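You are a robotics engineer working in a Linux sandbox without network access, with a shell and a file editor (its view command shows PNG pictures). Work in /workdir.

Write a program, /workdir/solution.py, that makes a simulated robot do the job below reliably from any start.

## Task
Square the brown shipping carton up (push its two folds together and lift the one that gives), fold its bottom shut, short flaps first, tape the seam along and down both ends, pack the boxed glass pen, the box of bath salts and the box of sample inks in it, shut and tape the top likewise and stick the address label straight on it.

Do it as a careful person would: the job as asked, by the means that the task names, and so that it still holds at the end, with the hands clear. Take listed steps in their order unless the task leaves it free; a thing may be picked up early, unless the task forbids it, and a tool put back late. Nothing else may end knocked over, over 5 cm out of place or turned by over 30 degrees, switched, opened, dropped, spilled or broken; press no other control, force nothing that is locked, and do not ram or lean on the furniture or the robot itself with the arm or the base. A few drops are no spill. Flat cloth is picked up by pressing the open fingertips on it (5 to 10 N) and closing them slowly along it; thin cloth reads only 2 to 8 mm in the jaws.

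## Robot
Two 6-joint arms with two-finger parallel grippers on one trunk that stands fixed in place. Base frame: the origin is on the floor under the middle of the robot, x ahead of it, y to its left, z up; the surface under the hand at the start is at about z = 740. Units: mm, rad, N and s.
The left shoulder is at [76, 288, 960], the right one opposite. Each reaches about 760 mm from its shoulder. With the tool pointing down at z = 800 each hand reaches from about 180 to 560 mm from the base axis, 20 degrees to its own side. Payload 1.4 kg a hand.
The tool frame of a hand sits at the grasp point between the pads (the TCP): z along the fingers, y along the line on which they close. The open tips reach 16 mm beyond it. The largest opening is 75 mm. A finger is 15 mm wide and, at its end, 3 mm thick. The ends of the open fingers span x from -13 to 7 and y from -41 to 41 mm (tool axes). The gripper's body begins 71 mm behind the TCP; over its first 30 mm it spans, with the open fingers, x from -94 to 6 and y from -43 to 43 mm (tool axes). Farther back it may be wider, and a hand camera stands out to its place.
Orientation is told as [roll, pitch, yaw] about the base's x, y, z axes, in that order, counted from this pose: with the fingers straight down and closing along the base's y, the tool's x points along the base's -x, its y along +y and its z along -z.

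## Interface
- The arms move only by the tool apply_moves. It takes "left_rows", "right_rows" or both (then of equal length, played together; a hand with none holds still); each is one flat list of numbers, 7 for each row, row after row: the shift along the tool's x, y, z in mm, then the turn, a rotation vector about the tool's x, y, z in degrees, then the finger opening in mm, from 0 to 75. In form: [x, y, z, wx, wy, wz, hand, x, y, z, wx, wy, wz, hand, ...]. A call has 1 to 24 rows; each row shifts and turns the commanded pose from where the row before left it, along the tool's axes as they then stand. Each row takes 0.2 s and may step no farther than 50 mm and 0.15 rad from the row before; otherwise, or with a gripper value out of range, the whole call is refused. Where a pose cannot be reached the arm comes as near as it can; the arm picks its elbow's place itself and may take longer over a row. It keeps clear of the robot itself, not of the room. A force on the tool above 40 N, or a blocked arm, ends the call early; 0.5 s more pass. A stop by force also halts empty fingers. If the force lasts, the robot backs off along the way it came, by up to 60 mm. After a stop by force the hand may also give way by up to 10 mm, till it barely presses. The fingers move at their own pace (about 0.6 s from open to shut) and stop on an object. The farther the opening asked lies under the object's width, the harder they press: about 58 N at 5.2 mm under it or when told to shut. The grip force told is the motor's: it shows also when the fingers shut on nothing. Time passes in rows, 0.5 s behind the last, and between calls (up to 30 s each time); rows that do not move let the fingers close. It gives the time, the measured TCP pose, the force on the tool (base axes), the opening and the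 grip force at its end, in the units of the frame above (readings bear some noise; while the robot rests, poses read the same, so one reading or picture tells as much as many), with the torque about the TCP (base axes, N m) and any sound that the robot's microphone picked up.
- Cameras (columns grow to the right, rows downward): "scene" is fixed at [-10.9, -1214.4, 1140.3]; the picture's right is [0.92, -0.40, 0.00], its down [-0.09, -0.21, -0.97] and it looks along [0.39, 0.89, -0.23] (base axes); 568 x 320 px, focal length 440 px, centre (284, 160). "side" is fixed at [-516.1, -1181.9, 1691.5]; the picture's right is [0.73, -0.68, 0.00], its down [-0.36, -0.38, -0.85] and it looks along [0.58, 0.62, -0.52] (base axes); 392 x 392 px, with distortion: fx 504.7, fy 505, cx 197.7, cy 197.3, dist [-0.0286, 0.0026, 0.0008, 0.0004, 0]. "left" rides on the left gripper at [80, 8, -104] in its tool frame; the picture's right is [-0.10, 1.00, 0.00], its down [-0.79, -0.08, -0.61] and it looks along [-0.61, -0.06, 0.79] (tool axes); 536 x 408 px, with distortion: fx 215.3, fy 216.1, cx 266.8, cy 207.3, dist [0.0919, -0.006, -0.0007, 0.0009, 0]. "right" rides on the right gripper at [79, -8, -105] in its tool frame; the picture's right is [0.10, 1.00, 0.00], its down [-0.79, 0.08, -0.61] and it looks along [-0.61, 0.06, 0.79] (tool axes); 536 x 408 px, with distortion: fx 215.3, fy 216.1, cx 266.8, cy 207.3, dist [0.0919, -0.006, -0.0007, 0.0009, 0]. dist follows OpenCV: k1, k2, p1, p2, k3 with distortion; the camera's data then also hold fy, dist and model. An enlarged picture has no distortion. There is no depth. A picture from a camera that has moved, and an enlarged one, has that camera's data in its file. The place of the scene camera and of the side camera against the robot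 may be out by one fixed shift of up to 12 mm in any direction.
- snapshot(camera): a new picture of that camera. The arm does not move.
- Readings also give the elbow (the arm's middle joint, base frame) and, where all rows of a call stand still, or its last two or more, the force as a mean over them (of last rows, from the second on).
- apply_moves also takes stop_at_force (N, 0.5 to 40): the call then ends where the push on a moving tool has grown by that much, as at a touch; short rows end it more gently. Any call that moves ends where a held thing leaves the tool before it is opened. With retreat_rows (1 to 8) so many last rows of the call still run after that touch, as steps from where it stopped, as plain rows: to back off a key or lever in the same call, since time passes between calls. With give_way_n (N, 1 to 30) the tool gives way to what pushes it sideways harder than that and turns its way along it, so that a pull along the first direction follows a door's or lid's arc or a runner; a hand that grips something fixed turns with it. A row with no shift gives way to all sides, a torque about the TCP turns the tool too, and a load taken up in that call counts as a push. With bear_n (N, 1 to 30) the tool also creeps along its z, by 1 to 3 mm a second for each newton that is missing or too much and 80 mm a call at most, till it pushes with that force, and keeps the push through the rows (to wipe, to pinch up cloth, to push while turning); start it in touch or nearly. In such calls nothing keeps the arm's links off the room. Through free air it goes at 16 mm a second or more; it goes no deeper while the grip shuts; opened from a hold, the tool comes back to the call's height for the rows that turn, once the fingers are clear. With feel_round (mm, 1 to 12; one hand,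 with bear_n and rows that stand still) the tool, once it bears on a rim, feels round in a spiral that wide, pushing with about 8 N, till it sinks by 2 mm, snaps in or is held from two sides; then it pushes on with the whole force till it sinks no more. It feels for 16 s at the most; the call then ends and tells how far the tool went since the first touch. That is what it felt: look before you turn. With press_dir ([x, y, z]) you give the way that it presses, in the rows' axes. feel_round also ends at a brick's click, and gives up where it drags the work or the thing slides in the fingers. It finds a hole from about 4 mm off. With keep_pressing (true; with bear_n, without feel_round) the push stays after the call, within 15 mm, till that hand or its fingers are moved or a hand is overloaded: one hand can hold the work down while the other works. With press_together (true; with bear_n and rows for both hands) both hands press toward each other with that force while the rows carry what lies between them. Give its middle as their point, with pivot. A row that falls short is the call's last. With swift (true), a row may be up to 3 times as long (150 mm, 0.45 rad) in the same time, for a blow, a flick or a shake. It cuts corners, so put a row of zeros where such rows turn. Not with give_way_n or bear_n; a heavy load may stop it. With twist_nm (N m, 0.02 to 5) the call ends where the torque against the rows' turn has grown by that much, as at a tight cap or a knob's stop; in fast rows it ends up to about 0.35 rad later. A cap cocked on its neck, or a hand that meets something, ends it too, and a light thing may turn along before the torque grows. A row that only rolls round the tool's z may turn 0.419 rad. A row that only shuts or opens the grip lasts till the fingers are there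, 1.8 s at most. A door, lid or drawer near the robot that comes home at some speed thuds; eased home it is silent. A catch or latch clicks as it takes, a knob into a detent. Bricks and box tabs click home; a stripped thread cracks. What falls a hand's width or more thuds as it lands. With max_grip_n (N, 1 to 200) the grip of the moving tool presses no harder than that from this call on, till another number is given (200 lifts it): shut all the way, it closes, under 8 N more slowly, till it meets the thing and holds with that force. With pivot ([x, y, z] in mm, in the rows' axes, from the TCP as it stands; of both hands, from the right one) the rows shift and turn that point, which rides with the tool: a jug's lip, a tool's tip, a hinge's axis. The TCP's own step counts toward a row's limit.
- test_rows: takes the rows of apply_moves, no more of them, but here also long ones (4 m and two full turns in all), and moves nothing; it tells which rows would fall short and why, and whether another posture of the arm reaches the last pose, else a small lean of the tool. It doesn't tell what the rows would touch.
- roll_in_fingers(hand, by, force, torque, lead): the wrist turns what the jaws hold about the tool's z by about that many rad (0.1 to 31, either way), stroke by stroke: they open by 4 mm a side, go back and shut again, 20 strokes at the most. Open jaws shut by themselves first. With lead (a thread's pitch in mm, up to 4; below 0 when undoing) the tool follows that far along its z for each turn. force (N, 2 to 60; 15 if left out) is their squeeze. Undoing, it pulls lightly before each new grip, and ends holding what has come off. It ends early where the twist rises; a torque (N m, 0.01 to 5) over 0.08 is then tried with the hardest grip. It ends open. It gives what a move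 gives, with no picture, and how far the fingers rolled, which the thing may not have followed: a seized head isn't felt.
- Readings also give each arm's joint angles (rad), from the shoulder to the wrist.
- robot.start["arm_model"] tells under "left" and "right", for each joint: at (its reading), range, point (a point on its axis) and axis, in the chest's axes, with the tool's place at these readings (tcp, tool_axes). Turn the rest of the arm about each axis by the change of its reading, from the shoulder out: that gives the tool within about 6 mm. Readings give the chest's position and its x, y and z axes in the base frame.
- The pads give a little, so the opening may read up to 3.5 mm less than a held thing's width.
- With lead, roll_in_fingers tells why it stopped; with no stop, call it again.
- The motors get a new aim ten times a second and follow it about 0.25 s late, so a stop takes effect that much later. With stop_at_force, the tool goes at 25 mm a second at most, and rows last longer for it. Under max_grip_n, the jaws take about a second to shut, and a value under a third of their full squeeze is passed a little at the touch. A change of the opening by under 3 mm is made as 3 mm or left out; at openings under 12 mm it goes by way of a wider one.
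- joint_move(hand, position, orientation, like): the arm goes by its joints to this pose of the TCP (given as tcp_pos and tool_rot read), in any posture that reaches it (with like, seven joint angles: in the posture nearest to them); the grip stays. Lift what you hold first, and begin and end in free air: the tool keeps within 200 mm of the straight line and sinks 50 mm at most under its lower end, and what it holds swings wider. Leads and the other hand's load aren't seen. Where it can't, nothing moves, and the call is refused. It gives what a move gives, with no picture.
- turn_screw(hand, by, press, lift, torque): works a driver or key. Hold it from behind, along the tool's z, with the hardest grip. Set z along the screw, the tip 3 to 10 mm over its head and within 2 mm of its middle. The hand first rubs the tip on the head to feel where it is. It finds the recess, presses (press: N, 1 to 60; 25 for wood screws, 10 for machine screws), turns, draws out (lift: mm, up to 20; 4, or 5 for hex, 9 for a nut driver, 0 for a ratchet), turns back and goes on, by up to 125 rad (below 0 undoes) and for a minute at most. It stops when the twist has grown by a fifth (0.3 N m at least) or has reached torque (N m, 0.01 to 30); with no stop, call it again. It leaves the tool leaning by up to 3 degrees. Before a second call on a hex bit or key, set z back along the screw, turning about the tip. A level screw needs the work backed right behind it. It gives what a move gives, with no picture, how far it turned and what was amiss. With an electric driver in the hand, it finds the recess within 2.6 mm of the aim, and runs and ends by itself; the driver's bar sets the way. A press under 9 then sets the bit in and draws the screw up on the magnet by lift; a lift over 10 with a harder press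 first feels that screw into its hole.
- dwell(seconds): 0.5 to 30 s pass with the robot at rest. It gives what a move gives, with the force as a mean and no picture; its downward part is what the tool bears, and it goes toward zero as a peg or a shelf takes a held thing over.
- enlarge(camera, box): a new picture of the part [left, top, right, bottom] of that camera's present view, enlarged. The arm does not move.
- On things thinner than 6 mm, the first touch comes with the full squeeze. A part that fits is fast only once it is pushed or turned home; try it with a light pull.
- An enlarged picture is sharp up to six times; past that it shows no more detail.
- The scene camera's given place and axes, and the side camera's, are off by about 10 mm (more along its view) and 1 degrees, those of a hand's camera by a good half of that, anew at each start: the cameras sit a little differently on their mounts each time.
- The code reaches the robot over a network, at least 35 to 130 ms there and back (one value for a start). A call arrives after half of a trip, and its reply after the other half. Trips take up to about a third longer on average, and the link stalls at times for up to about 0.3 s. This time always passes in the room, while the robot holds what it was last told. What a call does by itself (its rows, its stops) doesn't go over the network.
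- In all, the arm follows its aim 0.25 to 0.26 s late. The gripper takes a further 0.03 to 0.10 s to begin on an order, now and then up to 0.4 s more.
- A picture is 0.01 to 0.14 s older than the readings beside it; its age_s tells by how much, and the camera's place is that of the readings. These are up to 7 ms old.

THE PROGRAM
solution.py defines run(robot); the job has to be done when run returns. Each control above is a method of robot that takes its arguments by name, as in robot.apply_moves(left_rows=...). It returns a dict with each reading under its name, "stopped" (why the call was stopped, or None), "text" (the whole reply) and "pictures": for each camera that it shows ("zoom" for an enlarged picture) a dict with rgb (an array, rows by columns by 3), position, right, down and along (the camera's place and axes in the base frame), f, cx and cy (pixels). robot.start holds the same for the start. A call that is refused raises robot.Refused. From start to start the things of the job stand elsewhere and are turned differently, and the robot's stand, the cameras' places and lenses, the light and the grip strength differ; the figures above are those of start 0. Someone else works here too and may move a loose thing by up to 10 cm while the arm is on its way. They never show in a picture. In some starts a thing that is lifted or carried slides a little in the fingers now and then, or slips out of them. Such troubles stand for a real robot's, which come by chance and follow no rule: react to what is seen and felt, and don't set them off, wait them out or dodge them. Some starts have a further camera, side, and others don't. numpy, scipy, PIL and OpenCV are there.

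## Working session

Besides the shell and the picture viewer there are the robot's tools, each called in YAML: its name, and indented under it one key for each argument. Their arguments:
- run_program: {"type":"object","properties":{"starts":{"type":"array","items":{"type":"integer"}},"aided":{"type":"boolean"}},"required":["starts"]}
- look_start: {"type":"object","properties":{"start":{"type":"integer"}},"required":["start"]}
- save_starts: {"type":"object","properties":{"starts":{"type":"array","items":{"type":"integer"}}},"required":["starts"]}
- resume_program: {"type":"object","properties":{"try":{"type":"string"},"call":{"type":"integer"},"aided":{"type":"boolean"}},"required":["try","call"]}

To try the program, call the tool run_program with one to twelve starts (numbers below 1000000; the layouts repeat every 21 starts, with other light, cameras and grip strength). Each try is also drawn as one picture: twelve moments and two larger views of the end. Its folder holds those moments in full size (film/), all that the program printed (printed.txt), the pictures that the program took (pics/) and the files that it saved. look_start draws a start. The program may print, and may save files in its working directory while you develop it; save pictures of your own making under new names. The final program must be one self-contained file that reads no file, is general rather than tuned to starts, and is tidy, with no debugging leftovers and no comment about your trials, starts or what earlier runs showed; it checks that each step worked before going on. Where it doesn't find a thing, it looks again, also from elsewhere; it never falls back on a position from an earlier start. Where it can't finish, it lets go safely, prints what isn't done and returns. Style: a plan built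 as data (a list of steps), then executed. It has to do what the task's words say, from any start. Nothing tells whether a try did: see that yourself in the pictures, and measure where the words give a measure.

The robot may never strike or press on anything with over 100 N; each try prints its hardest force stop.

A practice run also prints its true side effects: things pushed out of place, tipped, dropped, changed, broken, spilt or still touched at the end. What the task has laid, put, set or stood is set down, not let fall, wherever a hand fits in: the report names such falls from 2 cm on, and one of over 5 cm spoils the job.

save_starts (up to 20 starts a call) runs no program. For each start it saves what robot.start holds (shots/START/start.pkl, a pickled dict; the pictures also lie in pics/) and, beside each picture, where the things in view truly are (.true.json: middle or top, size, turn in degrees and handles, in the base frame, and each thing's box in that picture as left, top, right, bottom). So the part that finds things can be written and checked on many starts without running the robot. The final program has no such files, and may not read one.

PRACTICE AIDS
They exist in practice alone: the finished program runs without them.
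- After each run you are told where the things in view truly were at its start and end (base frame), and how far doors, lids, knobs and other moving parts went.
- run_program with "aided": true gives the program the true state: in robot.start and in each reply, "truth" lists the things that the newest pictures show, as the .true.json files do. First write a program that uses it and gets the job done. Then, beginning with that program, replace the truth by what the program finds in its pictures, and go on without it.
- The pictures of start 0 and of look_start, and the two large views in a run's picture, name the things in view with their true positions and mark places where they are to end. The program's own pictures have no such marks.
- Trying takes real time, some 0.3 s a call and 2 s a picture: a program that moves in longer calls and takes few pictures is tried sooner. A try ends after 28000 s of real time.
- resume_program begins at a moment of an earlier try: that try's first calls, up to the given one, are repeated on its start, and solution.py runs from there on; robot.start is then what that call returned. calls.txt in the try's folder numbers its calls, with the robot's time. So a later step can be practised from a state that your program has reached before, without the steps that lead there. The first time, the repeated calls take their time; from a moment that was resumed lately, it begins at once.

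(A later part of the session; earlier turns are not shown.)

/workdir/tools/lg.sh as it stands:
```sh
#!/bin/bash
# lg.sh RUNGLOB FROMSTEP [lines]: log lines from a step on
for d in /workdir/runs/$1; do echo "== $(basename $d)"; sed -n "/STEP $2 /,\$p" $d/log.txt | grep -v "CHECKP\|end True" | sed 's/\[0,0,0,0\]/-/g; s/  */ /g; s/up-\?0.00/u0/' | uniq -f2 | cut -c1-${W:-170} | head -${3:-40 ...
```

```bash
cd /workdir && W=260 tools/lg.sh 101_start107 14 200
```

```text
== 101_start107
510 903s STEP 14 pack the pen
516 918s . arrived l[1.8 0.1 1.1] r[ 0. -0.6 0.4] | [393.8, -234.5, 1.7] up1.00 c90.0 [90,90,90,90] [7,0,0,0]
517 919s . borne 0.0 [0.0, 0.0, 0.0] [0.0, 0.0, 0.0] l[-0.9 1.6 -2.9] r[ 0.2 1. -1.7] | [393.8, -233.5, 1.7] up1.00 c90.0 [90,90,90,90] [7,0,0,0]
518 920s . borne 0.5 [0.0, -0.3, 0.0] [0.0, -0.2, 0.0] l[ 0.5 2.1 -1.2] r[ 0.2 0.7 -1.6] | [393.6, -220.6, 2.1] up1.00 c90.0 [90,90,90,90] [7,0,0,0]
519 921s . borne 1.0 [0.0, -0.8, 0.0] [0.0, -0.3, 0.0] l[ 0.5 -0.2 -0.3] r[ 0.1 -0.9 -1.8] | [393.4, -208.9, 2.2] up1.00 c90.0 [90,90,90,90] [7,0,0,0]
520 922s . borne 1.5 [0.0, -0.7, 0.0] [0.0, -0.2, 0.0] l[-0. 0.5 0.2] r[-0.3 -0.6 -0.6] | [392.9, -195.4, 2.5] up1.00 c90.0 [90,90,90,90] [7,0,0,0]
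521 923s . borne 2.0 [0.0, -0.8, 0.0] [0.0, -0.0, 0.0] l[-0.9 -0.4 -0.1] r[ 0.4 -0.4 -1.8] | [392.4, -181.7, 2.8] up1.00 c90.0 [90,90,90,90] [7,0,0,0]
521 923s . pushed l[-0.9 -0.4 -0.1] r[ 0.4 -0.4 -1.8] | [392.4, -181.7, 2.8] up1.00 c90.0 [90,90,90,90] [7,0,0,0]
526 932s seen [393.5, -181.8, 2.1] up1.00 c90.7 [90,90,90,90] [8,1,0,1] cpu1
526 932s true [392.3, -181.7, 2.7] up1.00 c90.0 [90,90,90,90] [7,0,0,0] 
533 950s . arrived l[ 0.4 -0.3 0.6] r[-0.7 -0.7 0.2] | [392.2, -181.7, 2.7] up1.00 c90.0 [90,90,90,90] [7,0,0,0]
534 951s . borne 0.0 [0.0, 0.0, 0.0] [0.0, 0.0, 0.0] l[-0.4 2.4 -1.5] r[ 0.8 -1.9 1.4] | [394.7, -181.9, 3.0] up1.00 c90.0 [90,90,90,90] [7,0,0,0]
535 952s . borne 0.5 [0.0, 0.0, 0.0] [-0.1, -0.0, 0.0] l[-1.4 1.9 -2. ] r[-0. -1.1 0. ] | [404.8, -181.2, 2.9] up1.00 c90.0 [90,90,90,90] [7,0,0,0]
536 953s . borne 1.0 [0.2, 0.0, 0.0] [-0.1, -0.0, 0.0] l[-0.5 2.7 -2.9] r[ 2.4 -2.2 1.6] | [417.1, -180.9, 3.2] up1.00 c90.0 [90,90,90,90] [7,0,0,0]
537 954s . borne 1.5 [0.3, 0.0, 0.0] [-0.4, -0.0, 0.0] l[ 1.4 2. -1.4] r[-0.8 -0.1 -0.1] | [426.1, -179.9, 2.2] up1.00 c90.0 [90,90,90,90] [7,0,0,0]
538 955s . borne 2.0 [0.0, 0.0, 0.0] [-0.3, -0.0, 0.0] l[ 0.2 1.6 -1.3] r[-0. -0.1 -0.4] | [436.1, -179.2, 3.2] up1.00 c90.0 [90,90,90,90] [7,0,0,0]
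538 955s . pushed l[ 0.2 1.6 -1.3] r[-0. -0.1 -0.4] | [436.1, -179.2, 3.2] up1.00 c90.0 [90,90,90,90] [7,0,0,0]
543 967s seen [437.6, -178.4, 2.3] up1.00 c89.9 [90,90,90,90] [10,1,0,0] cpu1
543 967s true [436.1, -179.2, 3.2] up1.00 c90.0 [90,90,90,90] [7,0,0,0] 
550 985s relook 1 pen [242.1 278.6] -90 err [-1.5 3.1 -1. ] -1.1 tilt 0 
555 992s grasp0 pen [-0. 0.8 3.8] [0. 0.8 0. ] w 43.2 true-old [-4.1 -1.6 2. ] 0
559 1001s grasp pen [0. 0.1 0.5] [-0. 0.3 -0.1] w 43.2 true-old [ 1. -0.9 -0.7] 0
564 1007s relook 1 pen [278.5 -17.4] 60 err [-0.2 0.4 0.5] -0.0 tilt 0 
569 1018s relook 1 pen [279.4 -19. ] 60 err [-1.1 -1.1 1.4] -0.0 tilt 0 
576 1026s grasp0 pen [-0.1 -2.2 3. ] [-0. 0. -0.3] w 43.2 true-old [ 1.6 0.6 -0.3] 0
579 1033s grasp pen [ 0. -0. -0.3] [-0. 0.3 0.1] w 43.2 true-old [-0.4 5.4 0.4] 36
584 1041s . lowered l[-1.7 1. -1. ] r[ 1.6 -0.5 1. ] | [436.1, -179.2, 3.1] up1.00 c90.0 [90,90,90,90] [7,0,0,0]
588 1048s inside pen True [-3. 44.2 16.9] 1 0
588 1048s STEP 15 pack the bath salts
592 1055s seen [435.8, -179.9, 2.6] up1.00 c90.7 [90,90,90,90] [8,4,1,0] cpu1
592 1055s true [436.1, -179.2, 3.1] up1.00 c90.0 [90,90,90,90] [7,0,0,0] 
600 1067s relook 1 bath salts [367.7 181.6] 29 err [ 3.8 -2.3 -0.5] -0.6 tilt 0 
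606 1074s grasp0 bath salts [ 0.3 -0.6 3. ] [-0.2 0.3 0.2] w 54.4 true-old [-3.5 -1. 0.7] 0
607 1077s >> stopped in row 5 (left hand): the held thing left the tool; the commanded pose is now the measured one []
607 1077s PRINT pack the bath salts: a hand has lost what it held @ pack>move_goods>move>take>straight>play
615 1085s search bath salts [365.7 181. ] 28 err [ 1.4 -0.4 -1.5] -0.6 tilt 0 
621 1094s relook 1 bath salts [367.6 180.2] 28 err [ 2.6 -2. -1.3] -0.3 tilt 0 
630 1103s grasp0 bath salts [-0.8 -0.7 1.9] [-0.2 0.5 -0. ] w 54.4 true-old [-2.3 0.4 1.5] 0
633 1106s grasp bath salts [-0. -0.1 0.2] [0.1 0.2 0. ] w 54.4 true-old [-2.1 0.1 -0.3] 0
640 1113s relook 1 bath salts [299.4 41.3] 45 err [ 0.5 -1.3 -1. ] -0.3 tilt 0 
648 1125s relook 1 bath salts [300.8 43. ] 45 err [ 2.7 -1.1 0.2] -0.3 tilt 0 
654 1132s grasp0 bath salts [-0.8 -1.2 1.2] [-0.2 0.6 -0.1] w 54.4 true-old [-1.6 -2.1 0.1] 0
657 1137s grasp bath salts [ 0.3 0.1 -0.1] [-0.2 0.8 0.1] w 54.4 true-old [-1. -0.2 0.6] 20
661 1145s . lowered l[-1.7 1.8 -1. ] r[-2. 0.4 -1.6] | [434.0, -178.9, 3.5] up1.00 c90.0 [90,90,90,90] [7,0,0,0]
667 1153s inside bath salts True [ -0.2 -16. 19.9] 0 0
667 1153s STEP 16 pack the inks
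671 1158s seen [429.7, -179.2, 3.5] up1.00 c90.8 [90,90,90,90] [5,1,-1,1] cpu1
671 1158s true [428.0, -178.6, 4.2] up1.00 c90.0 [90,90,90,90] [4,0,0,0] 
677 1169s relook 1 inks [506.9 300. ] 89 err [ 0.4 -3.2 -3.2] -0.3 tilt 0 
685 1178s grasp0 inks [-1.6 0.3 0.4] [ 0.1 0.2 -0.2] w 51.2 true-old [-4.1 -0.5 4.4] 0
688 1183s grasp inks [ 0. 0.1 -0.8] [-0.2 -0.7 -0. ] w 51.2 true-old [-0.9 2.4 2.3] 1
694 1190s relook 1 inks [318.5 43. ] 0 err [ 1.3 -1. -1. ] -0.4 tilt 0 
701 1200s relook 1 inks [320.1 45. ] 0 err [ 2.9 0.9 -1.4] -0.5 tilt 0 
711 1211s grasp0 inks [-1.8 -1.3 1.9] [ 0.2 -0.7 -0.4] w 51.2 true-old [-2.9 -2.9 2.6] 0
712 1213s >> stopped in row 5 (right hand): the held thing left the tool; the commanded pose is now the measured one []
712 1213s PRINT pack the inks: a hand has lost what it held @ pack>take>straight>play
720 1222s search inks [315.6 45. ] 1 err [ 3.5 -1.1 -4.9] -0.6 tilt 0 
725 1227s relook 1 inks [314.8 48.1] 1 err [ 2.7 2. -1.1] -0.4 tilt 0 
732 1235s grasp0 inks [-1.7 -2.6 1.9] [ 0.1 0.3 -0.3] w 51.2 true-old [-2.6 -4. 2.3] 0
735 1240s grasp inks [ 0.2 -0.1 -0.2] [-0. 0.1 -0.1] w 51.2 true-old [-3.3 -1.2 1.3] 25
740 1247s . lowered l[-0.3 0.7 1.5] r[-1.6 0.3 -0.8] | [428.1, -178.8, 4.2] up1.00 c90.0 [90,90,90,90] [4,0,0,0]
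744 1252s inside inks True [ 3.5 -20.2 62.9] -89 0
744 1252s STEP 17 fold the short flaps of the top
748 1257s seen [429.1, -178.4, 3.4] up1.00 c90.1 [90,90,90,90] [6,1,0,2] cpu1
748 1257s true [428.1, -178.7, 4.2] up1.00 c90.0 [90,90,90,90] [4,0,0,0] 
753 1268s . arrived l[-0.8 0.5 -0.7] r[ 0.5 -0.4 -0.3] | [428.1, -178.7, 4.2] up1.00 c90.0 [90,90,90,90] [4,0,0,0]
754 1269s . borne 0.0 [0.0, 0.0, 0.0] [0.0, 0.0, 0.0] l[-0.9 0.1 -2.6] r[ 1.1 -1.1 -1.2] | [428.1, -178.7, 4.2] up1.00 c90.0 [90,90,90,90] [4,1,0,1]
755 1270s . borne 0.4 [0.1, -2.5, -0.8] [-0.2, 2.6, -0.8] l[ 1.4 6.3 -7.8] r[ 1.3 -5.3 -2. ] | [428.1, -178.3, 4.2] up1.00 c90.0 [90,90,90,90] [4,2,0,2]
756 1271s . borne 0.9 [0.4, -6.1, -1.3] [-0.3, 5.8, -1.7] l[ 1. 13.9 -15. ] r[ 2.8 -11.2 -1.6] | [428.1, -178.3, 4.2] up1.00 c90.0 [90,90,90,90] [4,2,0,2]
757 1272s . borne 0.9 [0.5, -8.6, -0.5] [-0.4, 7.4, -1.9] l[ 1.6 13.1 -12.9] r[ 2.1 -11.4 -2.4] | [428.1, -178.3, 4.2] up1.00 c90.0 [90,90,90,90] [4,2,0,2]
758 1273s . borne 0.9 [0.7, -11.0, 0.1] [-0.5, 9.0, -2.0] l[ 1.3 12. -11.8] r[ 2.4 -10.6 -1.8] | [428.3, -178.9, 4.2] up1.00 c90.0 [90,90,90,90] [4,2,0,3]
759 1274s . borne 0.9 [0.8, -13.2, 0.6] [-0.6, 10.6, -2.1] l[ 1.1 11.9 -12.6] r[ 2.5 -10. -1.8] | [428.4, -178.9, 4.3] up1.00 c90.0 [90,90,90,90] [4,2,0,3]
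760 1275s . borne 1.4 [0.9, -15.4, -1.5] [-0.7, 12.2, -3.9] l[ 4.9 19.3 -13.5] r[ 2.8 -16.3 0.6] | [428.4, -178.9, 4.3] up1.00 c90.0 [90,90,90,90] [4,2,0,3]
761 1276s . borne 1.4 [0.9, -15.4, -1.5] [-0.9, 14.2, -4.3] l[ 5. 19.2 -12.5] r[ 2.2 -15.8 0.1] | [428.4, -178.9, 4.3] up1.00 c90.0 [90,90,90,90] [4,2,0,3]
762 1277s . borne 1.4 [0.9, -15.4, -1.5] [-0.9, 14.4, -3.9] l[ 5. 19.2 -12.5] r[ 2.5 -15.8 0.2] | [428.4, -178.9, 4.3] up1.00 c90.0 [90,90,90,90] [4,2,0,3]
763 1278s . borne 1.4 [0.9, -15.4, -1.5] [-0.9, 14.6, -3.4] l[ 5. 19.2 -12.5] r[ 2. -15. 0.2] | [428.4, -178.9, 4.3] up1.00 c90.0 [90,90,90,90] [4,2,0,3]
763 1278s . folded 1.3 l[ 5. 19.2 -12.5] r[ 2. -15. 0.2] | [428.4, -178.9, 4.3] up1.00 c90.0 [90,90,90,90] [4,2,0,3]
774 1291s seen [428.3, -178.6, 3.9] up1.00 c90.4 [90,90,90,90] [6,2,1,1] cpu1
774 1291s true [428.5, -178.5, 4.3] up1.00 c90.0 [90,90,90,90] [4,1,0,2] 
780 1303s . arrived l[ 0.4 -0.8 1.4] r[0. 0.1 0.4] | [428.4, -178.4, 4.3] up1.00 c90.0 [90,90,90,90] [4,1,0,2]
781 1304s . borne 0.0 [0.0, 0.0, 0.0] [0.0, 0.0, 0.0] l[-1. 0.2 0.6] r[0.9 0.9 0.9] | [428.4, -178.5, 4.4] up1.00 c90.0 [90,90,90,90] [4,2,0,2]
782 1305s . borne 0.4 [0.2, -2.5, -0.8] [-0.2, 2.4, -0.8] l[ 0.8 7. -8.9] r[ 1.5 -6. 0.1] | [428.4, -178.6, 4.3] up1.00 c90.0 [90,90,90,90] [4,2,0,2]
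783 1306s . borne 0.4 [0.3, -3.8, -0.3] [-0.2, 3.2, -0.9] l[ 0.5 6.6 -9.3] r[ 1.5 -5.7 -0.7] | [428.4, -178.6, 4.3] up1.00 c90.0 [90,90,90,90] [4,2,0,2]
784 1307s . borne 0.4 [0.3, -4.9, 0.3] [-0.3, 4.0, -1.0] l[ 0.7 6.4 -8.6] r[ 1.6 -4.9 -0.1] | [428.4, -178.6, 4.3] up1.00 c90.0 [90,90,90,90] [4,2,0,2]
785 1308s . borne 0.4 [0.4, -6.1, 0.8] [-0.3, 4.6, -1.1] l[ 0.5 6.2 -9. ] r[ 0.6 -4.6 -0.7] | [428.4, -178.6, 4.4] up1.00 c90.1 [90,90,90,90] [4,2,0,2]
786 1309s . borne 0.9 [0.7, -9.8, -0.1] [-0.5, 7.6, -2.3] l[ 2.2 11.7 -5.3] r[ 2.7 -12. 1. ] | [428.9, -179.7, 4.6] up1.00 c90.1 [90,90,90,90] [4,2,0,3]
787 1310s . borne 0.9 [0.8, -12.2, -0.3] [-0.6, 9.4, -2.8] l[ 2.1 11.4 -7. ] r[ 2.6 -11.1 0.9] | [428.9, -179.7, 4.6] up1.00 c90.1 [90,90,90,90] [4,2,0,3]
788 1311s . borne 0.9 [1.0, -14.4, -0.2] [-0.8, 11.1, -3.3] l[ 2.4 11.2 -8.1] r[ 2.4 -11.1 0.5] | [428.9, -179.7, 4.6] up1.00 c90.1 [90,90,90,90] [4,2,0,3]
789 1312s . borne 0.9 [1.0, -14.8, 0.4] [-0.9, 12.7, -3.7] l[ 2.6 11.2 -7.6] r[ 2.2 -10.3 0.8] | [428.9, -179.7, 4.6] up1.00 c90.1 [90,90,90,90] [4,2,0,3]
790 1313s . borne 1.4 [1.1, -15.4, -1.6] [-0.9, 13.6, -5.8] l[ 2.5 18.5 -15.2] r[ 3.3 -17.2 2.1] | [428.9, -179.7, 4.6] up1.00 c90.1 [90,90,90,90] [4,2,0,3]
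791 1314s . borne 1.4 [1.1, -15.4, -1.6] [-0.9, 13.7, -5.6] l[ 2.6 18.4 -14.9] r[ 2.9 -17.1 2.1] | [428.9, -179.7, 4.6] up1.00 c90.1 [90,90,90,90] [4,2,0,3]
792 1315s . borne 1.4 [1.1, -15.4, -1.6] [-0.9, 13.8, -5.3] l[ 2.6 18.4 -14.9] r[ 2.7 -17. 2. ] | [428.9, -179.7, 4.6] up1.00 c90.1 [90,90,90,90] [4,2,0,3]
793 1316s . borne 1.4 [1.1, -15.4, -1.6] [-1.0, 13.9, -5.1] l[ 2.6 18.4 -14.9] r[ 3.3 -16.4 2.5] | [428.9, -179.7, 4.6] up1.00 c90.1 [90,90,90,90] [4,2,0,3]
793 1316s . folded 1.3 l[ 2.6 18.4 -14.9] r[ 3.3 -16.4 2.5] | [428.9, -179.7, 4.6] up1.00 c90.1 [90,90,90,90] [4,2,0,3]
804 1329s seen [428.9, -177.8, 3.5] up1.00 c89.7 [90,90,90,90] [5,1,0,1] cpu1
804 1329s true [428.7, -179.1, 4.6] up1.00 c90.1 [90,90,90,90] [4,1,0,1] 
810 1341s . arrived l[ 0.4 -0.7 3.6] r[0.4 0.3 0.2] | [428.9, -179.1, 4.6] up1.00 c90.1 [90,90,90,90] [4,1,0,1]
811 1342s . borne 0.0 [0.0, 0.0, 0.0] [0.0, 0.0, 0.0] l[ 0.2 -0.7 0.2] r[ 2.3 -0.1 0.4] | [428.9, -178.9, 4.5] up1.00 c90.1 [90,90,90,90] [4,2,0,2]
812 1343s . borne 0.4 [0.1, -2.3, -0.8] [-0.2, 2.5, -0.8] l[-0.5 5.4 -6.9] r[ 2.1 -6.6 0.6] | [428.9, -179.1, 4.6] up1.00 c90.1 [90,90,90,90] [4,2,0,2]
813 1344s . borne 0.4 [0.2, -3.3, -0.4] [-0.2, 3.4, -0.9] l[-0.6 5.3 -7.1] r[ 2.6 -6.4 -0.5] | [428.8, -179.0, 4.5] up1.00 c90.1 [90,90,90,90] [4,2,0,2]
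814 1344s . borne 0.4 [0.3, -4.2, -0.1] [-0.3, 4.3, -1.0] l[ 0.2 5.2 -7.6] r[ 2. -6.1 -0.9] | [428.8, -179.0, 4.5] up1.00 c90.1 [90,90,90,90] [4,2,0,2]
815 1346s . borne 0.9 [0.5, -7.7, -0.8] [-0.5, 7.5, -2.3] l[ 0.1 12.5 -7.8] r[ 2.6 -11.8 -0.1] | [428.8, -179.0, 4.5] up1.00 c90.1 [90,90,90,90] [4,2,0,3]
816 1346s . borne 0.9 [0.6, -10.2, -0.8] [-0.6, 9.3, -2.7] l[-0.5 11.5 -8.4] r[ 2.7 -11. 0. ] | [428.8, -179.0, 4.5] up1.00 c90.1 [90,90,90,90] [4,2,0,3]
817 1348s . borne 0.9 [0.8, -12.4, -0.6] [-0.7, 10.9, -3.2] l[-0.3 11.2 -9.5] r[ 2.3 -10.6 0.2] | [428.9, -179.1, 4.6] up1.00 c90.1 [90,90,90,90] [4,2,0,3]
818 1348s . borne 0.9 [0.9, -14.5, -0.3] [-0.8, 12.4, -3.6] l[-0. 10.7 -8.3] r[ 2.4 -10.3 0.2] | [428.9, -179.1, 4.7] up1.00 c90.1 [90,90,90,90] [4,2,0,3]
819 1350s . borne 1.4 [0.9, -15.3, -1.8] [-0.8, 13.6, -5.8] l[ 1.1 18.7 -17. ] r[ 3.3 -17. 1.4] | [428.9, -179.1, 4.7] up1.00 c90.1 [90,90,90,90] [4,2,0,3]
820 1350s . borne 1.4 [0.9, -15.4, -1.6] [-0.8, 13.7, -5.4] l[ 1. 18.8 -16.9] r[ 2.8 -17.1 1.3] | [428.9, -179.1, 4.7] up1.00 c90.1 [90,90,90,90] [4,2,0,3]
821 1352s . borne 1.4 [0.9, -15.4, -1.6] [-0.8, 13.9, -5.1] l[ 0.8 18.9 -17.2] r[ 3.3 -17.2 1.8] | [428.9, -179.1, 4.7] up1.00 c90.1 [90,90,90,90] [4,2,0,2]
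822 1352s . borne 1.4 [0.9, -15.4, -1.6] [-0.9, 14.0, -4.8] l[ 0.1 18.2 -17.2] r[ 3.4 -17.3 1.7] | [428.9, -179.1, 4.7] up1.00 c90.1 [90,90,90,90] [4,2,0,2]
822 1352s . folded 1.3 l[ 0.1 18.2 -17.2] r[ 3.4 -17.3 1.7] | [428.9, -179.1, 4.7] up1.00 c90.1 [90,90,90,90] [4,2,0,2]
833 1366s seen [429.6, -178.5, 4.1] up1.00 c90.0 [90,90,90,90] [5,1,0,1] cpu1
833 1366s true [428.9, -178.9, 4.6] up1.00 c90.1 [90,90,90,90] [4,1,0,2] 
839 1378s . arrived l[-0.6 2. -0.2] r[0.2 0.2 0.2] | [428.9, -178.9, 4.6] up1.00 c90.1 [90,90,90,90] [4,1,0,2]
840 1379s . borne 0.0 [0.0, 0.0, 0.0] [0.0, 0.0, 0.0] l[-0.8 0.1 -2.1] r[1.9 0.3 0.2] | [428.9, -178.9, 4.6] up1.00 c90.1 [90,90,90,90] [4,2,0,2]
841 1380s . borne 0.4 [0.2, -2.5, -0.8] [-0.2, 2.4, -0.8] l[ -0.4 6.5 -10.7] r[ 2.8 -5.8 -0.1] | [428.9, -178.9, 4.6] up1.00 c90.1 [90,90,90,90] [4,2,0,2]
842 1381s . borne 0.4 [0.3, -3.6, -0.1] [-0.2, 3.2, -0.9] l[-0.1 6.1 -8. ] r[ 2.5 -5.7 -0.3] | [428.9, -178.9, 4.6] up1.00 c90.1 [90,90,90,90] [4,2,0,2]
843 1382s . borne 0.9 [0.5, -7.3, -0.7] [-0.5, 6.5, -2.0] l[ -0.1 12.9 -11.1] r[ 3.8 -11.9 -1.1] | [429.0, -179.1, 4.7] up1.00 c90.1 [90,90,90,90] [4,2,0,2]
844 1383s . borne 0.9 [0.7, -9.7, -0.3] [-0.6, 8.2, -2.2] l[ -0.1 12.7 -11.2] r[ 3.5 -11.6 -0.7] | [429.0, -179.1, 4.7] up1.00 c90.1 [90,90,90,90] [4,2,0,3]
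845 1384s . borne 0.9 [0.9, -12.1, 0.1] [-0.7, 9.9, -2.6] l[-0.1 11.5 -9.6] r[ 3.6 -10.9 -0.9] | [429.0, -179.1, 4.7] up1.00 c90.1 [90,90,90,90] [4,2,0,3]
846 1385s . borne 0.9 [1.0, -14.3, 0.4] [-0.8, 11.4, -2.9] l[ 0.6 11.4 -9.7] r[ 3.7 -10.2 -0.7] | [429.0, -179.1, 4.7] up1.00 c90.1 [90,90,90,90] [4,2,0,3]
847 1386s . borne 1.4 [1.1, -15.4, -1.6] [-0.9, 13.0, -5.0] l[ 3.9 18.9 -13.4] r[ 4. -16.7 1.9] | [429.0, -179.1, 4.7] up1.00 c90.1 [90,90,90,90] [4,2,0,3]
848 1387s . borne 1.4 [1.1, -15.4, -1.6] [-1.0, 13.9, -5.1] l[ 3.3 18.9 -14.6] r[ 3.9 -16. 1.8] | [429.0, -179.1, 4.7] up1.00 c90.1 [90,90,90,90] [4,2,0,3]
849 1388s . borne 1.4 [1.1, -15.4, -1.6] [-1.0, 14.0, -4.9] l[ 3.3 18.9 -14.6] r[ 3.9 -16. 1.8] | [429.0, -179.1, 4.7] up1.00 c90.1 [90,90,90,90] [4,2,0,3]
850 1389s . borne 1.4 [1.1, -15.4, -1.6] [-1.0, 14.0, -4.6] l[ 3.3 18.9 -14.6] r[ 3.9 -16. 1.8] | [429.0, -179.1, 4.7] up1.00 c90.1 [90,90,90,90] [4,2,0,3]
850 1389s . folded 1.3 l[ 3.3 18.9 -14.6] r[ 3.9 -16. 1.8] | [429.0, -179.1, 4.7] up1.00 c90.1 [90,90,90,90] [4,2,0,3]
861 1401s seen [429.9, -177.6, 3.6] up1.00 c89.6 [90,90,90,90] [5,1,0,2] cpu1
861 1401s true [429.0, -179.1, 4.7] up1.00 c90.1 [90,90,90,90] [4,1,0,2] 
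867 1413s . arrived l[-2.1 0. -2.3] r[-0.4 -0.2 -0.8] | [429.0, -179.1, 4.7] up1.00 c90.1 [90,90,90,90] [4,1,0,2]
868 1414s . borne 0.0 [0.0, 0.0, 0.0] [0.0, 0.0, 0.0] l[ 0.2 0.6 -3.8] r[ 1.7 -0.4 0.6] | [429.0, -179.0, 4.7] up1.00 c90.1 [90,90,90,90] [4,2,0,2]
869 1415s . borne 0.4 [0.2, -2.6, -0.7] [-0.2, 2.5, -0.8] l[-0.9 5.4 -7.1] r[ 1. -7. 0.] | [429.0, -179.0, 4.7] up1.00 c90.1 [90,90,90,90] [4,2,0,2]
870 1416s . borne 0.4 [0.2, -3.5, -0.4] [-0.2, 3.5, -0.9] l[-0.8 5.3 -8.7] r[ 1.6 -6.4 -0.3] | [429.0, -179.0, 4.7] up1.00 c90.1 [90,90,90,90] [4,2,0,2]
871 1417s . borne 0.4 [0.3, -4.4, 0.2] [-0.3, 4.4, -1.1] l[-0.7 5.2 -7.3] r[ 1.3 -6.3 -1.1] | [429.0, -179.0, 4.7] up1.00 c90.1 [90,90,90,90] [4,2,0,2]
872 1418s . borne 0.4 [0.3, -5.4, 0.5] [-0.3, 5.2, -1.2] l[-0.1 4.9 -5.9] r[ 1.3 -5.5 -0.4] | [429.0, -179.0, 4.7] up1.00 c90.1 [90,90,90,90] [4,2,0,2]
873 1419s . borne 0.9 [0.6, -8.8, -0.5] [-0.5, 8.3, -2.5] l[ 0.3 11.8 -7.8] r[ 1.5 -12.3 0.5] | [429.0, -179.0, 4.7] up1.00 c90.1 [90,90,90,90] [4,2,0,3]
874 1420s . borne 0.9 [0.7, -11.1, -0.4] [-0.6, 10.1, -3.0] l[ 0.6 11.3 -9.5] r[ 1. -11.2 0.2] | [429.0, -179.0, 4.7] up1.00 c90.1 [90,90,90,90] [4,2,0,3]
875 1421s . borne 0.9 [0.8, -13.2, -0.1] [-0.7, 11.7, -3.5] l[ 1.4 11.1 -9.2] r[ 1.2 -10.8 0.7] | [429.0, -179.0, 4.7] up1.00 c90.1 [90,90,90,90] [4,2,0,3]
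876 1422s . borne 0.9 [0.9, -14.8, 0.3] [-0.8, 13.3, -3.9] l[ 0.7 10.1 -8.9] r[ 1. -10.4 0.2] | [429.0, -179.0, 4.7] up1.00 c90.1 [90,90,90,90] [4,2,0,3]
877 1423s . borne 1.4 [1.0, -15.4, -1.6] [-0.9, 13.6, -5.8] l[ 3.1 18.4 -15.1] r[ 2.4 -16.8 -0.3] | [429.0, -179.0, 4.7] up1.00 c90.1 [90,90,90,90] [4,2,0,3]
878 1424s . borne 1.4 [1.0, -15.4, -1.6] [-0.9, 13.8, -5.2] l[ 3. 18.3 -14.9] r[ 2.8 -16.8 0.3] | [429.0, -179.0, 4.7] up1.00 c90.1 [90,90,90,90] [4,2,0,3]
879 1425s . borne 1.4 [1.0, -15.4, -1.6] [-0.9, 14.0, -4.8] l[ 3. 18.3 -14.9] r[ 2.2 -16.7 -0.2] | [429.0, -179.0, 4.7] up1.00 c90.1 [90,90,90,90] [4,2,0,3]
880 1426s . borne 1.4 [1.0, -15.4, -1.6] [-0.9, 14.2, -4.2] l[ 3.1 18.4 -15.1] r[ 2.8 -16.8 0.3] | [429.0, -179.0, 4.7] up1.00 c90.1 [90,90,90,90] [4,2,0,3]
880 1426s . folded 1.3 l[ 3.1 18.4 -15.1] r[ 2.8 -16.8 0.3] | [429.0, -179.0, 4.7] up1.00 c90.1 [90,90,90,90] [4,2,0,3]
891 1439s seen [429.1, -177.5, 4.2] up1.00 c90.0 [90,90,90,90] [5,1,0,1] cpu1
891 1439s true [429.0, -178.7, 4.7] up1.00 c90.1 [90,90,90,90] [4,1,0,2] 
891 1439s end False cpu14
891 1439s PRINT stopped after step 17 @ run>work
```

```bash
cd /workdir && W=200 tools/lg.sh 101_start107 6 400 | grep -v "borne" | head -120
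```

```text
== 101_start107
120 225s STEP 6 slide the flat carton to its site
124 234s seen [419.4, -216.8, -12.1] u0 c2.1 - - cpu1
124 234s true [419.6, -216.9, -11.7] u0 c2.0 - - 
130 245s . arrived l[-1. 1. -1.5] r[ 1. -1.2 0.4] | [419.6, -216.9, -11.7] u0 c2.0 - -
137 259s seen [349.4, -295.8, 1.7] u0 c2.4 - - cpu1
137 259s true [350.9, -294.1, 2.2] u0 c2.0 - - 
137 259s STEP 7 push the carton's folds together
144 274s . arrived l[ 0.9 0.1 -0.3] r[ 0.7 0.2 -0.5] | [350.9, -294.1, 2.2] u0 c2.0 - -
145 276s . bent 2.4 l[-2.1 -0.2 -0.1] r[-0.4 -0.3 0.2] | [350.9, -294.1, 2.2] u0 c2.0 - -
146 280s . bent 13.0 l[-2.2 -4. 1. ] r[-9.4 13.9 0.2] | [349.5, -291.2, 1.2] up-0.01 c13.4 - -
147 285s . bent 54.0 l[ 0.7 -3.3 -0.7] r[-3.4 5.3 -0.6] | [350.0, -265.4, 1.9] u0 c53.0 - -
148 290s . bent 116.0 l[ 0.5 -2.8 -0.8] r[-0.6 9.1 -3.5] | [348.2, -182.7, 2.3] u0 c119.8 - -
150 308s . bent 62.0 l[-0.8 -0.1 -0.7] r[ 0.7 0.9 -0.8] | [350.9, -244.1, 3.0] u0 c71.7 - -
154 312s seen [352.8, -243.9, 2.5] u0 c71.8 [-1,1,0,0] [0,0,1,0] cpu1
154 312s true [351.0, -244.1, 3.1] u0 c71.7 - - 
154 312s STEP 8 square the carton
160 322s . arrived l[-0.8 -0.9 0.2] r[ 0.2 -0.1 -0.5] | [351.2, -245.5, 3.0] u0 c70.9 - -
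161 324s . bent 71.8 l[-0.4 -1.5 -1.3] r[0.4 1.8 1.2] | [351.2, -247.2, 3.0] u0 c70.4 - -
165 332s . bent 114.0 l[ 1.4 -1. -1.7] r[-1. 2.2 -4. ] | [347.6, -190.2, 2.4] u0 c116.6 - -
166 335s . bent 114.0 l[ 0.3 -4. 2.7] r[-1.3 2.6 -4.1] | [347.6, -189.7, 2.4] u0 c116.8 - -
167 338s . bent 136.0 l[-0.8 -2.8 1.7] r[-0.3 -6.2 0.9] | [346.7, -170.7, 2.5] u0 c135.0 - -
169 359s . bent 90.0 l[ 0.6 -2.8 2.5] r[1. 0.2 0.1] | [349.5, -225.4, 2.3] u0 c92.6 - -
173 363s seen [350.3, -224.4, 2.0] u0 c92.6 [-1,1,-1,1] [0,1,0,1] cpu1
173 363s true [349.5, -225.4, 2.3] u0 c92.6 - - 
173 363s STEP 9 stand the carton bottom up
179 375s . arrived l[-1. 0.2 0.2] r[ 3.1 -2.9 2.8] | [349.5, -225.4, 2.3] u0 c92.6 - -
181 378s . clamped l[-5.1 -2.8 -0.2] r[-0.2 2.4 -1.3] | [349.1, -224.3, 3.1] u0 c91.5 - -
183 387s . carried l[ 2.5 -1.4 1.8] r[-3.2 4.8 1.4] | [427.5, -167.0, -0.5] up-1.00 c96.0 - -
188 398s seen [427.2, -167.2, -0.7] up-1.00 c96.2 [0,3,2,1] [1,1,0,0] cpu1
188 398s true [427.1, -166.5, -0.2] up-1.00 c96.0 - [1,0,0,0] 
188 398s STEP 10 fold the short flaps of the bottom
194 412s . arrived l[1.7 0.8 1.9] r[-0.2 1.6 -0.4] | [427.1, -166.4, -0.2] up-1.00 c96.0 - [1,0,0,0]
222 446s . folded 9.0 l[ 0.7 -0.4 -1.5] r[-3.6 -2. -4.3] | [425.7, -165.0, 0.5] up-1.00 c92.3 [0,155,0,142] [1,0,0,0]
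232 458s seen [426.4, -163.6, -0.2] up-1.00 c91.9 [0,92,1,86] [1,1,0,1] cpu1
232 458s true [425.7, -165.0, 0.5] up-1.00 c92.3 [0,93,0,86] [1,0,0,0] 
232 458s STEP 11 fold the long flaps of the bottom
238 472s . arrived l[ 1.1 0.3 -0.6] r[ 0.2 0.4 -0. ] | [425.7, -165.0, 0.5] up-1.00 c92.3 [0,93,0,86] [1,0,0,0]
245 480s . pushed l[ 0.6 -0.3 1.4] r[-0.3 0.3 0. ] | [429.2, -170.2, 30.0] up-1.00 c92.4 [0,93,0,86] [1,0,0,0]
250 490s seen [430.7, -169.5, 29.9] up-1.00 c92.2 [0,93,2,86] [2,1,2,0] cpu1
250 490s true [429.5, -170.6, 30.2] up-1.00 c92.4 [0,93,0,86] [1,0,0,0] 
256 503s . arrived l[ 2.6 -1.1 2.1] r[1.5 0.6 0.3] | [429.5, -170.6, 30.2] up-1.00 c92.4 [0,93,0,86] [1,0,0,0]
313 565s . folded 12.0 l[ 27.7 15.8 -13.7] r[-15.6 -11.9 -5.8] | [410.8, -182.7, 31.5] up-1.00 c91.9 [90,93,31,91] [18,0,-2,0]
323 579s seen [432.1, -171.2, 31.2] up-1.00 c91.2 [50,93,31,86] [6,0,0,0] cpu1
323 579s true [430.4, -170.6, 32.0] up-1.00 c91.0 [50,93,31,86] [7,0,0,0] 
330 596s . arrived l[-2.1 0.5 0.4] r[-0.3 0.1 0.2] | [430.5, -170.5, 32.0] up-1.00 c91.0 [50,93,31,86] [7,0,0,0]
364 636s . folded 9.0 l[-3.7 0.1 0.2] r[-0.6 -2.7 -3.4] | [429.1, -171.9, 32.4] up-1.00 c90.9 [90,93,85,92] [7,0,0,0]
375 653s seen [431.4, -171.8, 31.8] up-1.00 c90.8 [54,93,52,86] [7,0,0,0] cpu1
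375 653s true [429.1, -171.5, 32.4] up-1.00 c90.5 [53,93,51,87] [7,0,0,0] 
375 653s STEP 12 tape the bottom
381 667s relook 1 tape gun [ 300.4 -738.5] 12 err [-4.6 3.7 1.9] -0.5 tilt 0 
387 673s grasp0 tape gun [ 1.8 -0.4 -0.9] [-0.1 -0.7 0.1] w 22.0 true-old [ 7.8 -1.9 -0.6] 0
389 675s grasp tape gun [-0. 0.1 -1. ] [-0.1 -0.8 -0.1] w 22.0 true-old [ 5.3 -2.2 -2.4] 1
393 683s grasp tape gun [-0. 0.5 0.1] [-0.1 0.2 0.2] w 22.0 true-old [ 0.1 -0. -3.4] 92
399 692s . arrived l[0.9 2.8 0.5] r[ 1.5 1.9 11.3] | [429.1, -171.5, 32.4] up-1.00 c90.5 [53,93,51,87] [7,0,0,0]
402 697s . roller [138.5, -52.0, 90.0, 0.0, 0.0] [144.2, 5.8, -43.9] l[ 2.4 3.5 -6.6] r[ 2.2 -0.5 9.4] | [430.0, -172.2, 32.5] up-1.00 c90.3 [90,93,90,90] [7,0,0,0]
406 701s . roller [130.5, -52.0, 90.0, 0.0, 0.0] [134.9, 4.9, -44.7] l[ 4.6 -2.8 -6.9] r[ 1.9 -0.7 8.2] | [430.0, -172.1, 32.4] up-1.00 c90.3 [90,93,90,90] [7,0,0,0]
407 703s >> ['heard: rip']
407 703s . roller [130.5, -44.0, 90.0, -5.0, 0.0] [127.3, 3.0, -42.1] l[ 4.6 -3.3 -6.5] r[0.1 2.7 1.9] | [428.5, -171.6, 31.9] up-1.00 c90.3 [90,93,90,90] [7,0,0,0]
408 705s >> ['heard: rip']
408 705s . roller [130.5, -14.0, 90.0, -5.0, 0.0] [127.5, 2.6, -9.7] l[ 4.6 -3.3 -6.5] r[-0.6 2.9 4.4] | [428.5, -171.6, 31.9] up-1.00 c90.3 [90,93,90,90] [7,0,0,0]
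409 706s . roller [130.5, -4.0, 90.0, -5.0, 0.0] [126.5, 2.1, -0.4] l[ 4.6 -3.3 -6.5] r[-0.9 3.1 3.6] | [428.2, -171.5, 31.8] up-1.00 c90.3 [90,93,90,90] [7,0,0,0]
410 707s . roller [130.5, 0.0, 90.0, -5.0, 0.0] [87.8, -0.7, 13.4] l[ 4.6 -3.3 -6.5] r[-13.6 23. 9.5] | [428.0, -171.3, 31.9] up-1.00 c90.1 [90,93,90,90] [7,0,0,0]
411 710s >> ['heard: rip, rip']
411 710s . roller [50.0, 12.0, 60.0, -0.9, -6.0] [44.8, 1.5, 12.7] l[ 4.6 -3.3 -6.5] r[-1.2 2.5 1.8] | [427.4, -171.5, 31.9] up-1.00 c90.1 [90,93,90,90] [7,0,0,0]
415 720s >> ['heard: rip, rip, rip, rip']
415 720s . roller [-100.0, 12.0, 20.0, -0.9, -6.0] [-105.4, 4.1, 13.4] l[-1.4 0.7 -1.3] r[-0.8 4. 4.6] | [427.4, -171.5, 31.9] up-1.00 c90.1 [90,93,90,90] [8,0,0,0]
420 728s . arrived l[ 0.4 -1. 1.2] r[-0.8 4.3 4.8] | [427.5, -171.5, 32.0] up-1.00 c90.1 [90,93,90,90] [8,0,0,0]
421 730s . braced l[-4.3 3. -6.8] r[-1.5 4.7 4.8] | [427.3, -171.5, 31.9] up-1.00 c90.1 [90,93,90,90] [8,0,0,0]
422 731s . roller [-108.0, 12.0, 20.0, -1.8, -4.5] [-122.0, 7.3, 11.2] l[-3.4 3.4 -6.4] r[-4.7 9.5 6. ] | [427.3, -171.5, 31.9] up-1.00 c90.1 [90,93,90,90] [8,0,0,0]
423 732s . roller [-113.0, 12.0, 20.0, -1.8, -4.5] [-137.2, 9.7, -11.2] l[-3.4 3.4 -6.4] r[-6.5 12.9 -6.7] | [427.3, -171.5, 31.9] up-1.00 c90.1 [90,93,90,90] [8,0,0,0]
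424 733s . roller [-130.5, -8.0, 20.0, 1.0, 0.0] [-133.2, 0.8, -8.8] l[-3.4 3.4 -6.4] r[0.6 0.4 3.6] | [427.3, -171.5, 31.9] up-1.00 c90.1 [90,93,90,90] [8,0,0,0]
425 736s >> ['heard: rip']
425 736s . roller [-130.5, -18.0, 20.0, 5.0, 0.0] [-130.0, -0.9, -16.4] l[-3.4 3.4 -6.4] r[ 1.7 -2.1 4.9] | [427.3, -171.5, 31.9] up-1.00 c90.1 [90,93,90,90] [8,0,0,0]
426 737s >> ['heard: rip']
426 737s . roller [-130.5, -48.0, 20.0, 5.0, 0.0] [-130.2, -1.2, -46.2] l[-3.4 3.4 -6.4] r[ 1.1 -2.4 5.4] | [427.3, -171.5, 31.9] up-1.00 c90.1 [90,93,90,90] [8,0,0,0]
427 740s . roller [-130.5, -48.0, 46.0, 3.0, 0.0] [-129.4, 2.6, -40.9] l[-3.4 3.4 -6.4] r[ 1.5 -1.6 8.1] | [427.3, -171.5, 31.9] up-1.00 c90.1 [90,93,90,90] [8,0,0,0]
428 741s >> ['heard: snap']
428 741s . roller [-132.4, -48.0, 52.0, 3.0, 0.0] [-130.1, 2.9, -40.4] l[-3.5 3.4 -6.4] r[ 1.8 -2.3 8.3] | [427.3, -171.5, 31.9] up-1.00 c90.1 [90,93,90,90] [8,0,0,0]
429 742s . roller [-140.4, -48.0, 52.0, 0.0, 0.0] [-143.9, 3.9, -42.8] l[-3.5 3.4 -6.4] r[0.1 1.3 6.8] | [427.3, -171.5, 31.9] up-1.00 c90.1 [90,93,90,90] [8,0,0,0]
436 760s grasp tape gun [ 6.7 -0.1 -3.8] [-0. -5. -0.] w 22.0 true-old [12.3 -1.1 -1.3] 1
442 766s relook 1 tape gun [ 302.6 -736.7] 11 err [-5.7 2.5 2.4] 0.3 tilt 0 
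446 773s seen [427.7, -170.3, 31.4] up-1.00 c89.7 [90,90,90,90] [7,-1,3,0] cpu1
446 773s true [427.6, -172.3, 31.8] up-1.00 c90.1 [90,93,90,90] [8,0,0,0] 
458 792s taped True
458 792s STEP 13 stand the carton upright
465 808s . arrived l[-0.1 0.2 3.1] r[-0.4 -0.6 0.2] | [427.6, -172.3, 31.8] up-1.00 c90.1 [90,93,90,90] [8,0,0,0]
472 815s . pushed l[-1.3 -0.7 -2.2] r[-0.6 -1. -1.4] | [424.5, -170.0, 3.0] up-1.00 c90.1 [90,93,90,90] [7,0,0,0]
478 827s seen [423.6, -170.1, 2.5] up-1.00 c90.4 [90,90,90,90] [8,3,1,0] cpu1
478 827s true [424.5, -170.0, 3.0] up-1.00 c90.1 [90,93,90,90] [7,0,0,0] 
485 843s . arrived l[ 0.9 0.1 -0.4] r[-3.6 3.4 -0.4] | [424.4, -170.0, 3.0] up-1.00 c90.1 [90,93,90,90] [7,0,0,0]
487 846s . clamped l[-1. -3. -1.9] r[-3. 3.2 -0.3] | [424.8, -168.8, 2.8] up-1.00 c90.1 [90,93,90,90] [7,0,0,0]
489 855s . carried l[-5.9 -5.1 4.3] r[-0.6 -0.1 -3.6] | [383.9, -257.6, 2.9] up0.01 c90.1 [90,92,90,90] [7,0,0,0]
495 868s seen [385.2, -256.0, 2.1] u0 c90.5 [90,90,90,90] [0,1,1,1] cpu1
495 868s true [384.7, -257.0, 2.5] u0 c90.1 [90,92,90,90] [7,0,0,0] 
501 880s . arrived l[-1.2 -0.1 -1.3] r[ 0.1 -0.1 -0.3] | [384.7, -257.0, 2.5] u0 c90.1 [90,92,90,90] [7,0,0,0]
503 883s . clamped l[ 1.3 -2.3 -0.9] r[-1.5 2.3 -1.5] | [386.1, -256.2, 2.2] up0.01 c90.1 [90,92,90,90] [7,0,0,0]
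505 892s . carried l[-4. -1.7 0.4] r[-4.2 2.5 -3. ] | [393.0, -235.1, 1.5] up1.00 c90.1 [90,90,90,90] [7,0,0,0]
510 903s seen [396.0, -234.9, 1.4] up1.00 c90.9 [90,90,90,90] [8,1,0,0] cpu1
510 903s true [393.8, -234.6, 1.7] up1.00 c90.0 [90,90,90,90] [7,0,0,0] 
510 903s STEP 14 pack the pen
516 918s . arrived l[1.8 0.1 1.1] r[ 0. -0.6 0.4] | [393.8, -234.5, 1.7] up1.00 c90.0 [90,90,90,90] [7,0,0,0]
521 923s . pushed l[-0.9 -0.4 -0.1] r[ 0.4 -0.4 -1.8] | [392.4, -181.7, 2.8] up1.00 c90.0 [90,90,90,90] [7,0,0,0]
526 932s seen [393.5, -181.8, 2.1] up1.00 c90.7 [90,90,90,90] [8,1,0,1] cpu1
526 932s true [392.3, -181.7, 2.7] up1.00 c90.0 [90,90,90,90] [7,0,0,0] 
533 950s . arrived l[ 0.4 -0.3 0.6] r[-0.7 -0.7 0.2] | [392.2, -181.7, 2.7] up1.00 c90.0 [90,90,90,90] [7,0,0,0]
538 955s . pushed l[ 0.2 1.6 -1.3] r[-0. -0.1 -0.4] | [436.1, -179.2, 3.2] up1.00 c90.0 [90,90,90,90] [7,0,0,0]
543 967s seen [437.6, -178.4, 2.3] up1.00 c89.9 [90,90,90,90] [10,1,0,0] cpu1
543 967s true [436.1, -179.2, 3.2] up1.00 c90.0 [90,90,90,90] [7,0,0,0] 
550 985s relook 1 pen [242.1 278.6] -90 err [-1.5 3.1 -1. ] -1.1 tilt 0 
555 992s grasp0 pen [-0. 0.8 3.8] [0. 0.8 0. ] w 43.2 true-old [-4.1 -1.6 2. ] 0
559 1001s grasp pen [0. 0.1 0.5] [-0. 0.3 -0.1] w 43.2 true-old [ 1. -0.9 -0.7] 0
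564 1007s relook 1 pen [278.5 -17.4] 60 err [-0.2 0.4 0.5] -0.0 tilt 0 
569 1018s relook 1 pen [279.4 -19. ] 60 err [-1.1 -1.1 1.4] -0.0 tilt 0 
576 1026s grasp0 pen [-0.1 -2.2 3. ] [-0. 0. -0.3] w 43.2 true-old [ 1.6 0.6 -0.3] 0
579 1033s grasp pen [ 0. -0. -0.3] [-0. 0.3 0.1] w 43.2 true-old [-0.4 5.4 0.4] 36
584 1041s . lowered l[-1.7 1. -1. ] r[ 1.6 -0.5 1. ] | [436.1, -179.2, 3.1] up1.00 c90.0 [90,90,90,90] [7,0,0,0]
588 1048s inside pen True [-3. 44.2 16.9] 1 0
588 1048s STEP 15 pack the bath salts
592 1055s seen [435.8, -179.9, 2.6] up1.00 c90.7 [90,90,90,90] [8,4,1,0] cpu1
```

```bash
cd /workdir && for r in runs/101_start* runs/096_start* runs/097_start*; do echo "$r: $(grep -h 'true' $r/log.txt | grep -o '\[[-0-9]*,[-0-9]*,[-0-9]*,[-0-9]*\] \[[-0-9]*,[-0-9]*,[-0-9]*,[-0-9]*\]' | uniq | tr '\n' '|' | cut -c1-900)"; done
```

```text
runs/101_start105: [0,0,0,0] [0,0,0,0]|[0,0,0,0] [0,0,0,1]|[0,0,0,0] [1,0,1,1]|[0,88,0,89] [1,0,0,1]|[53,89,53,89] [2,0,2,1]|[90,90,90,90] [1,0,2,1]|[90,90,90,90] [0,0,1,1]|[90,90,90,90] [1,0,1,1]|[90,90,90,90] [1,89,1,88]|[90,90,90,90] [53,89,53,89]|[90,90,90,90] [90,90,90,90]|
runs/101_start107: [0,0,0,0] [0,0,0,0]|[0,0,0,0] [1,0,0,0]|[0,93,0,86] [1,0,0,0]|[50,93,31,86] [7,0,0,0]|[53,93,51,87] [7,0,0,0]|[90,93,90,90] [8,0,0,0]|[90,93,90,90] [7,0,0,0]|[90,92,90,90] [7,0,0,0]|[90,90,90,90] [7,0,0,0]|[90,90,90,90] [4,0,0,0]|[90,90,90,90] [4,1,0,2]|[90,90,90,90] [4,1,0,1]|[90,90,90,90] [4,1,0,2]|
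runs/101_start112: [0,0,0,0] [0,0,0,0]|[0,0,0,0] [0,0,1,0]|[-2,99,-2,99] [0,0,1,0]|[-2,88,-2,94] [0,0,1,0]|[53,89,52,94] [2,0,1,0]|[53,89,52,94] [1,0,1,0]|[90,90,90,94] [0,0,2,0]|[90,90,90,94] [0,0,1,0]|[90,90,90,92] [0,0,1,0]|[90,90,90,90] [0,0,1,0]|[90,90,90,90] [0,90,0,91]|[90,90,90,90] [53,90,53,91]|[90,90,90,90] [90,90,90,91]|
runs/101_start122: [0,0,0,0] [0,0,0,0]|[0,0,0,-1] [0,0,0,0]|[0,0,0,-1] [0,0,0,1]|[0,0,0,-1] [0,0,1,1]|[0,89,0,90] [1,0,1,1]|[53,89,51,90] [2,0,0,1]|[90,90,90,90] [1,0,0,1]|[90,90,90,90] [-1,0,0,1]|[90,90,90,90] [-1,89,0,89]|[90,90,90,90] [53,89,53,89]|[90,90,90,90] [90,90,90,90]|
runs/101_start124: [0,0,0,0] [0,0,0,0]|[0,0,0,0] [0,0,0,1]|[0,90,0,88] [0,0,1,1]|[53,90,52,88] [2,0,-1,1]|[90,90,90,90] [0,0,1,1]|[90,90,90,90] [1,0,1,1]|[90,90,90,90] [0,0,1,1]|[90,90,90,90] [0,86,1,89]|[90,90,90,90] [53,87,53,89]|[90,90,90,90] [90,90,90,90]|
runs/101_start99: [0,0,0,0] [0,0,0,0]|[0,0,0,0] [0,0,1,0]|[0,90,0,86] [0,0,1,0]|[53,90,50,88] [1,0,1,0]|[90,90,90,90] [0,0,1,0]|[90,90,90,90] [-1,0,1,0]|[90,90,90,90] [-1,90,1,89]|[90,90,90,90] [53,90,53,89]|[90,90,90,90] [90,90,90,90]|
runs/096_start20: 
runs/096_start63: 
runs/096_start65: 
runs/096_start78: 
runs/096_start80: 
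runs/096_start82: 
runs/097_start101: [0,0,0,0] [0,0,0,0]|[0,0,0,0] [0,0,1,0]|[0,90,0,88] [1,0,0,0]|[53,90,53,90] [2,0,1,0]|[90,90,90,90] [2,0,0,0]|[90,90,90,90] [1,0,0,0]|[90,90,90,90] [0,0,0,0]|[90,90,90,90] [0,90,0,88]|[90,90,90,90] [0,90,0,87]|[90,90,90,90] [53,90,53,89]|[90,90,90,90] [90,90,90,90]|
runs/097_start103: [0,0,0,0] [0,0,0,0]|[0,89,0,89] [0,0,1,0]|[53,89,51,89] [2,0,0,0]|[90,90,90,90] [1,0,1,0]|[90,90,90,90] [1,0,0,0]|[90,90,90,90] [0,0,0,0]|[90,90,90,90] [0,90,0,92]|[90,90,90,90] [53,90,53,92]|[90,90,90,90] [53,90,53,91]|[90,90,90,90] [90,91,90,91]|
runs/097_start65: [0,0,0,0] [0,0,0,0]|[0,91,0,86] [0,0,0,0]|[53,91,50,87] [1,0,0,0]|[90,91,90,90] [1,0,0,0]|[90,90,90,90] [1,0,0,0]|[90,90,90,90] [1,90,0,92]|[90,90,90,90] [51,90,53,92]|[90,90,90,90] [90,90,90,92]|
runs/097_start80: [0,0,0,0] [0,0,0,0]|[0,0,0,0] [1,0,1,0]|[0,0,0,0] [0,0,1,0]|[0,92,0,89] [1,0,1,0]|[53,92,53,89] [2,0,0,0]|[90,92,90,91] [2,0,0,0]|[90,92,90,91] [1,0,0,0]|[90,91,90,91] [1,0,0,0]|[90,90,90,90] [1,0,0,0]|[90,90,90,90] [1,90,0,90]|[90,90,90,90] [53,90,53,90]|[90,90,90,90] [90,90,90,90]|
runs/097_start82: [0,0,0,0] [0,0,0,0]|[0,0,0,0] [0,0,0,1]|[0,83,0,91] [0,0,1,1]|[0,83,0,90] [0,0,1,1]|[53,88,51,90] [2,0,1,1]|[90,90,90,90] [1,0,1,1]|[90,90,90,90] [0,0,1,1]|[90,90,90,90] [0,86,1,86]|[90,90,90,90] [0,85,1,86]|[90,90,90,90] [53,88,53,88]|[90,90,90,90] [90,90,90,90]|grep: runs/096_start20/log.txt: No such file or directory
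grep: runs/096_start63/log.txt: No such file or directory
grep: runs/096_start65/log.txt: No such file or directory
grep: runs/096_start78/log.txt: No such file or directory
grep: runs/096_start80/log.txt: No such file or directory
grep: runs/096_start82/log.txt: No such file or directory
```

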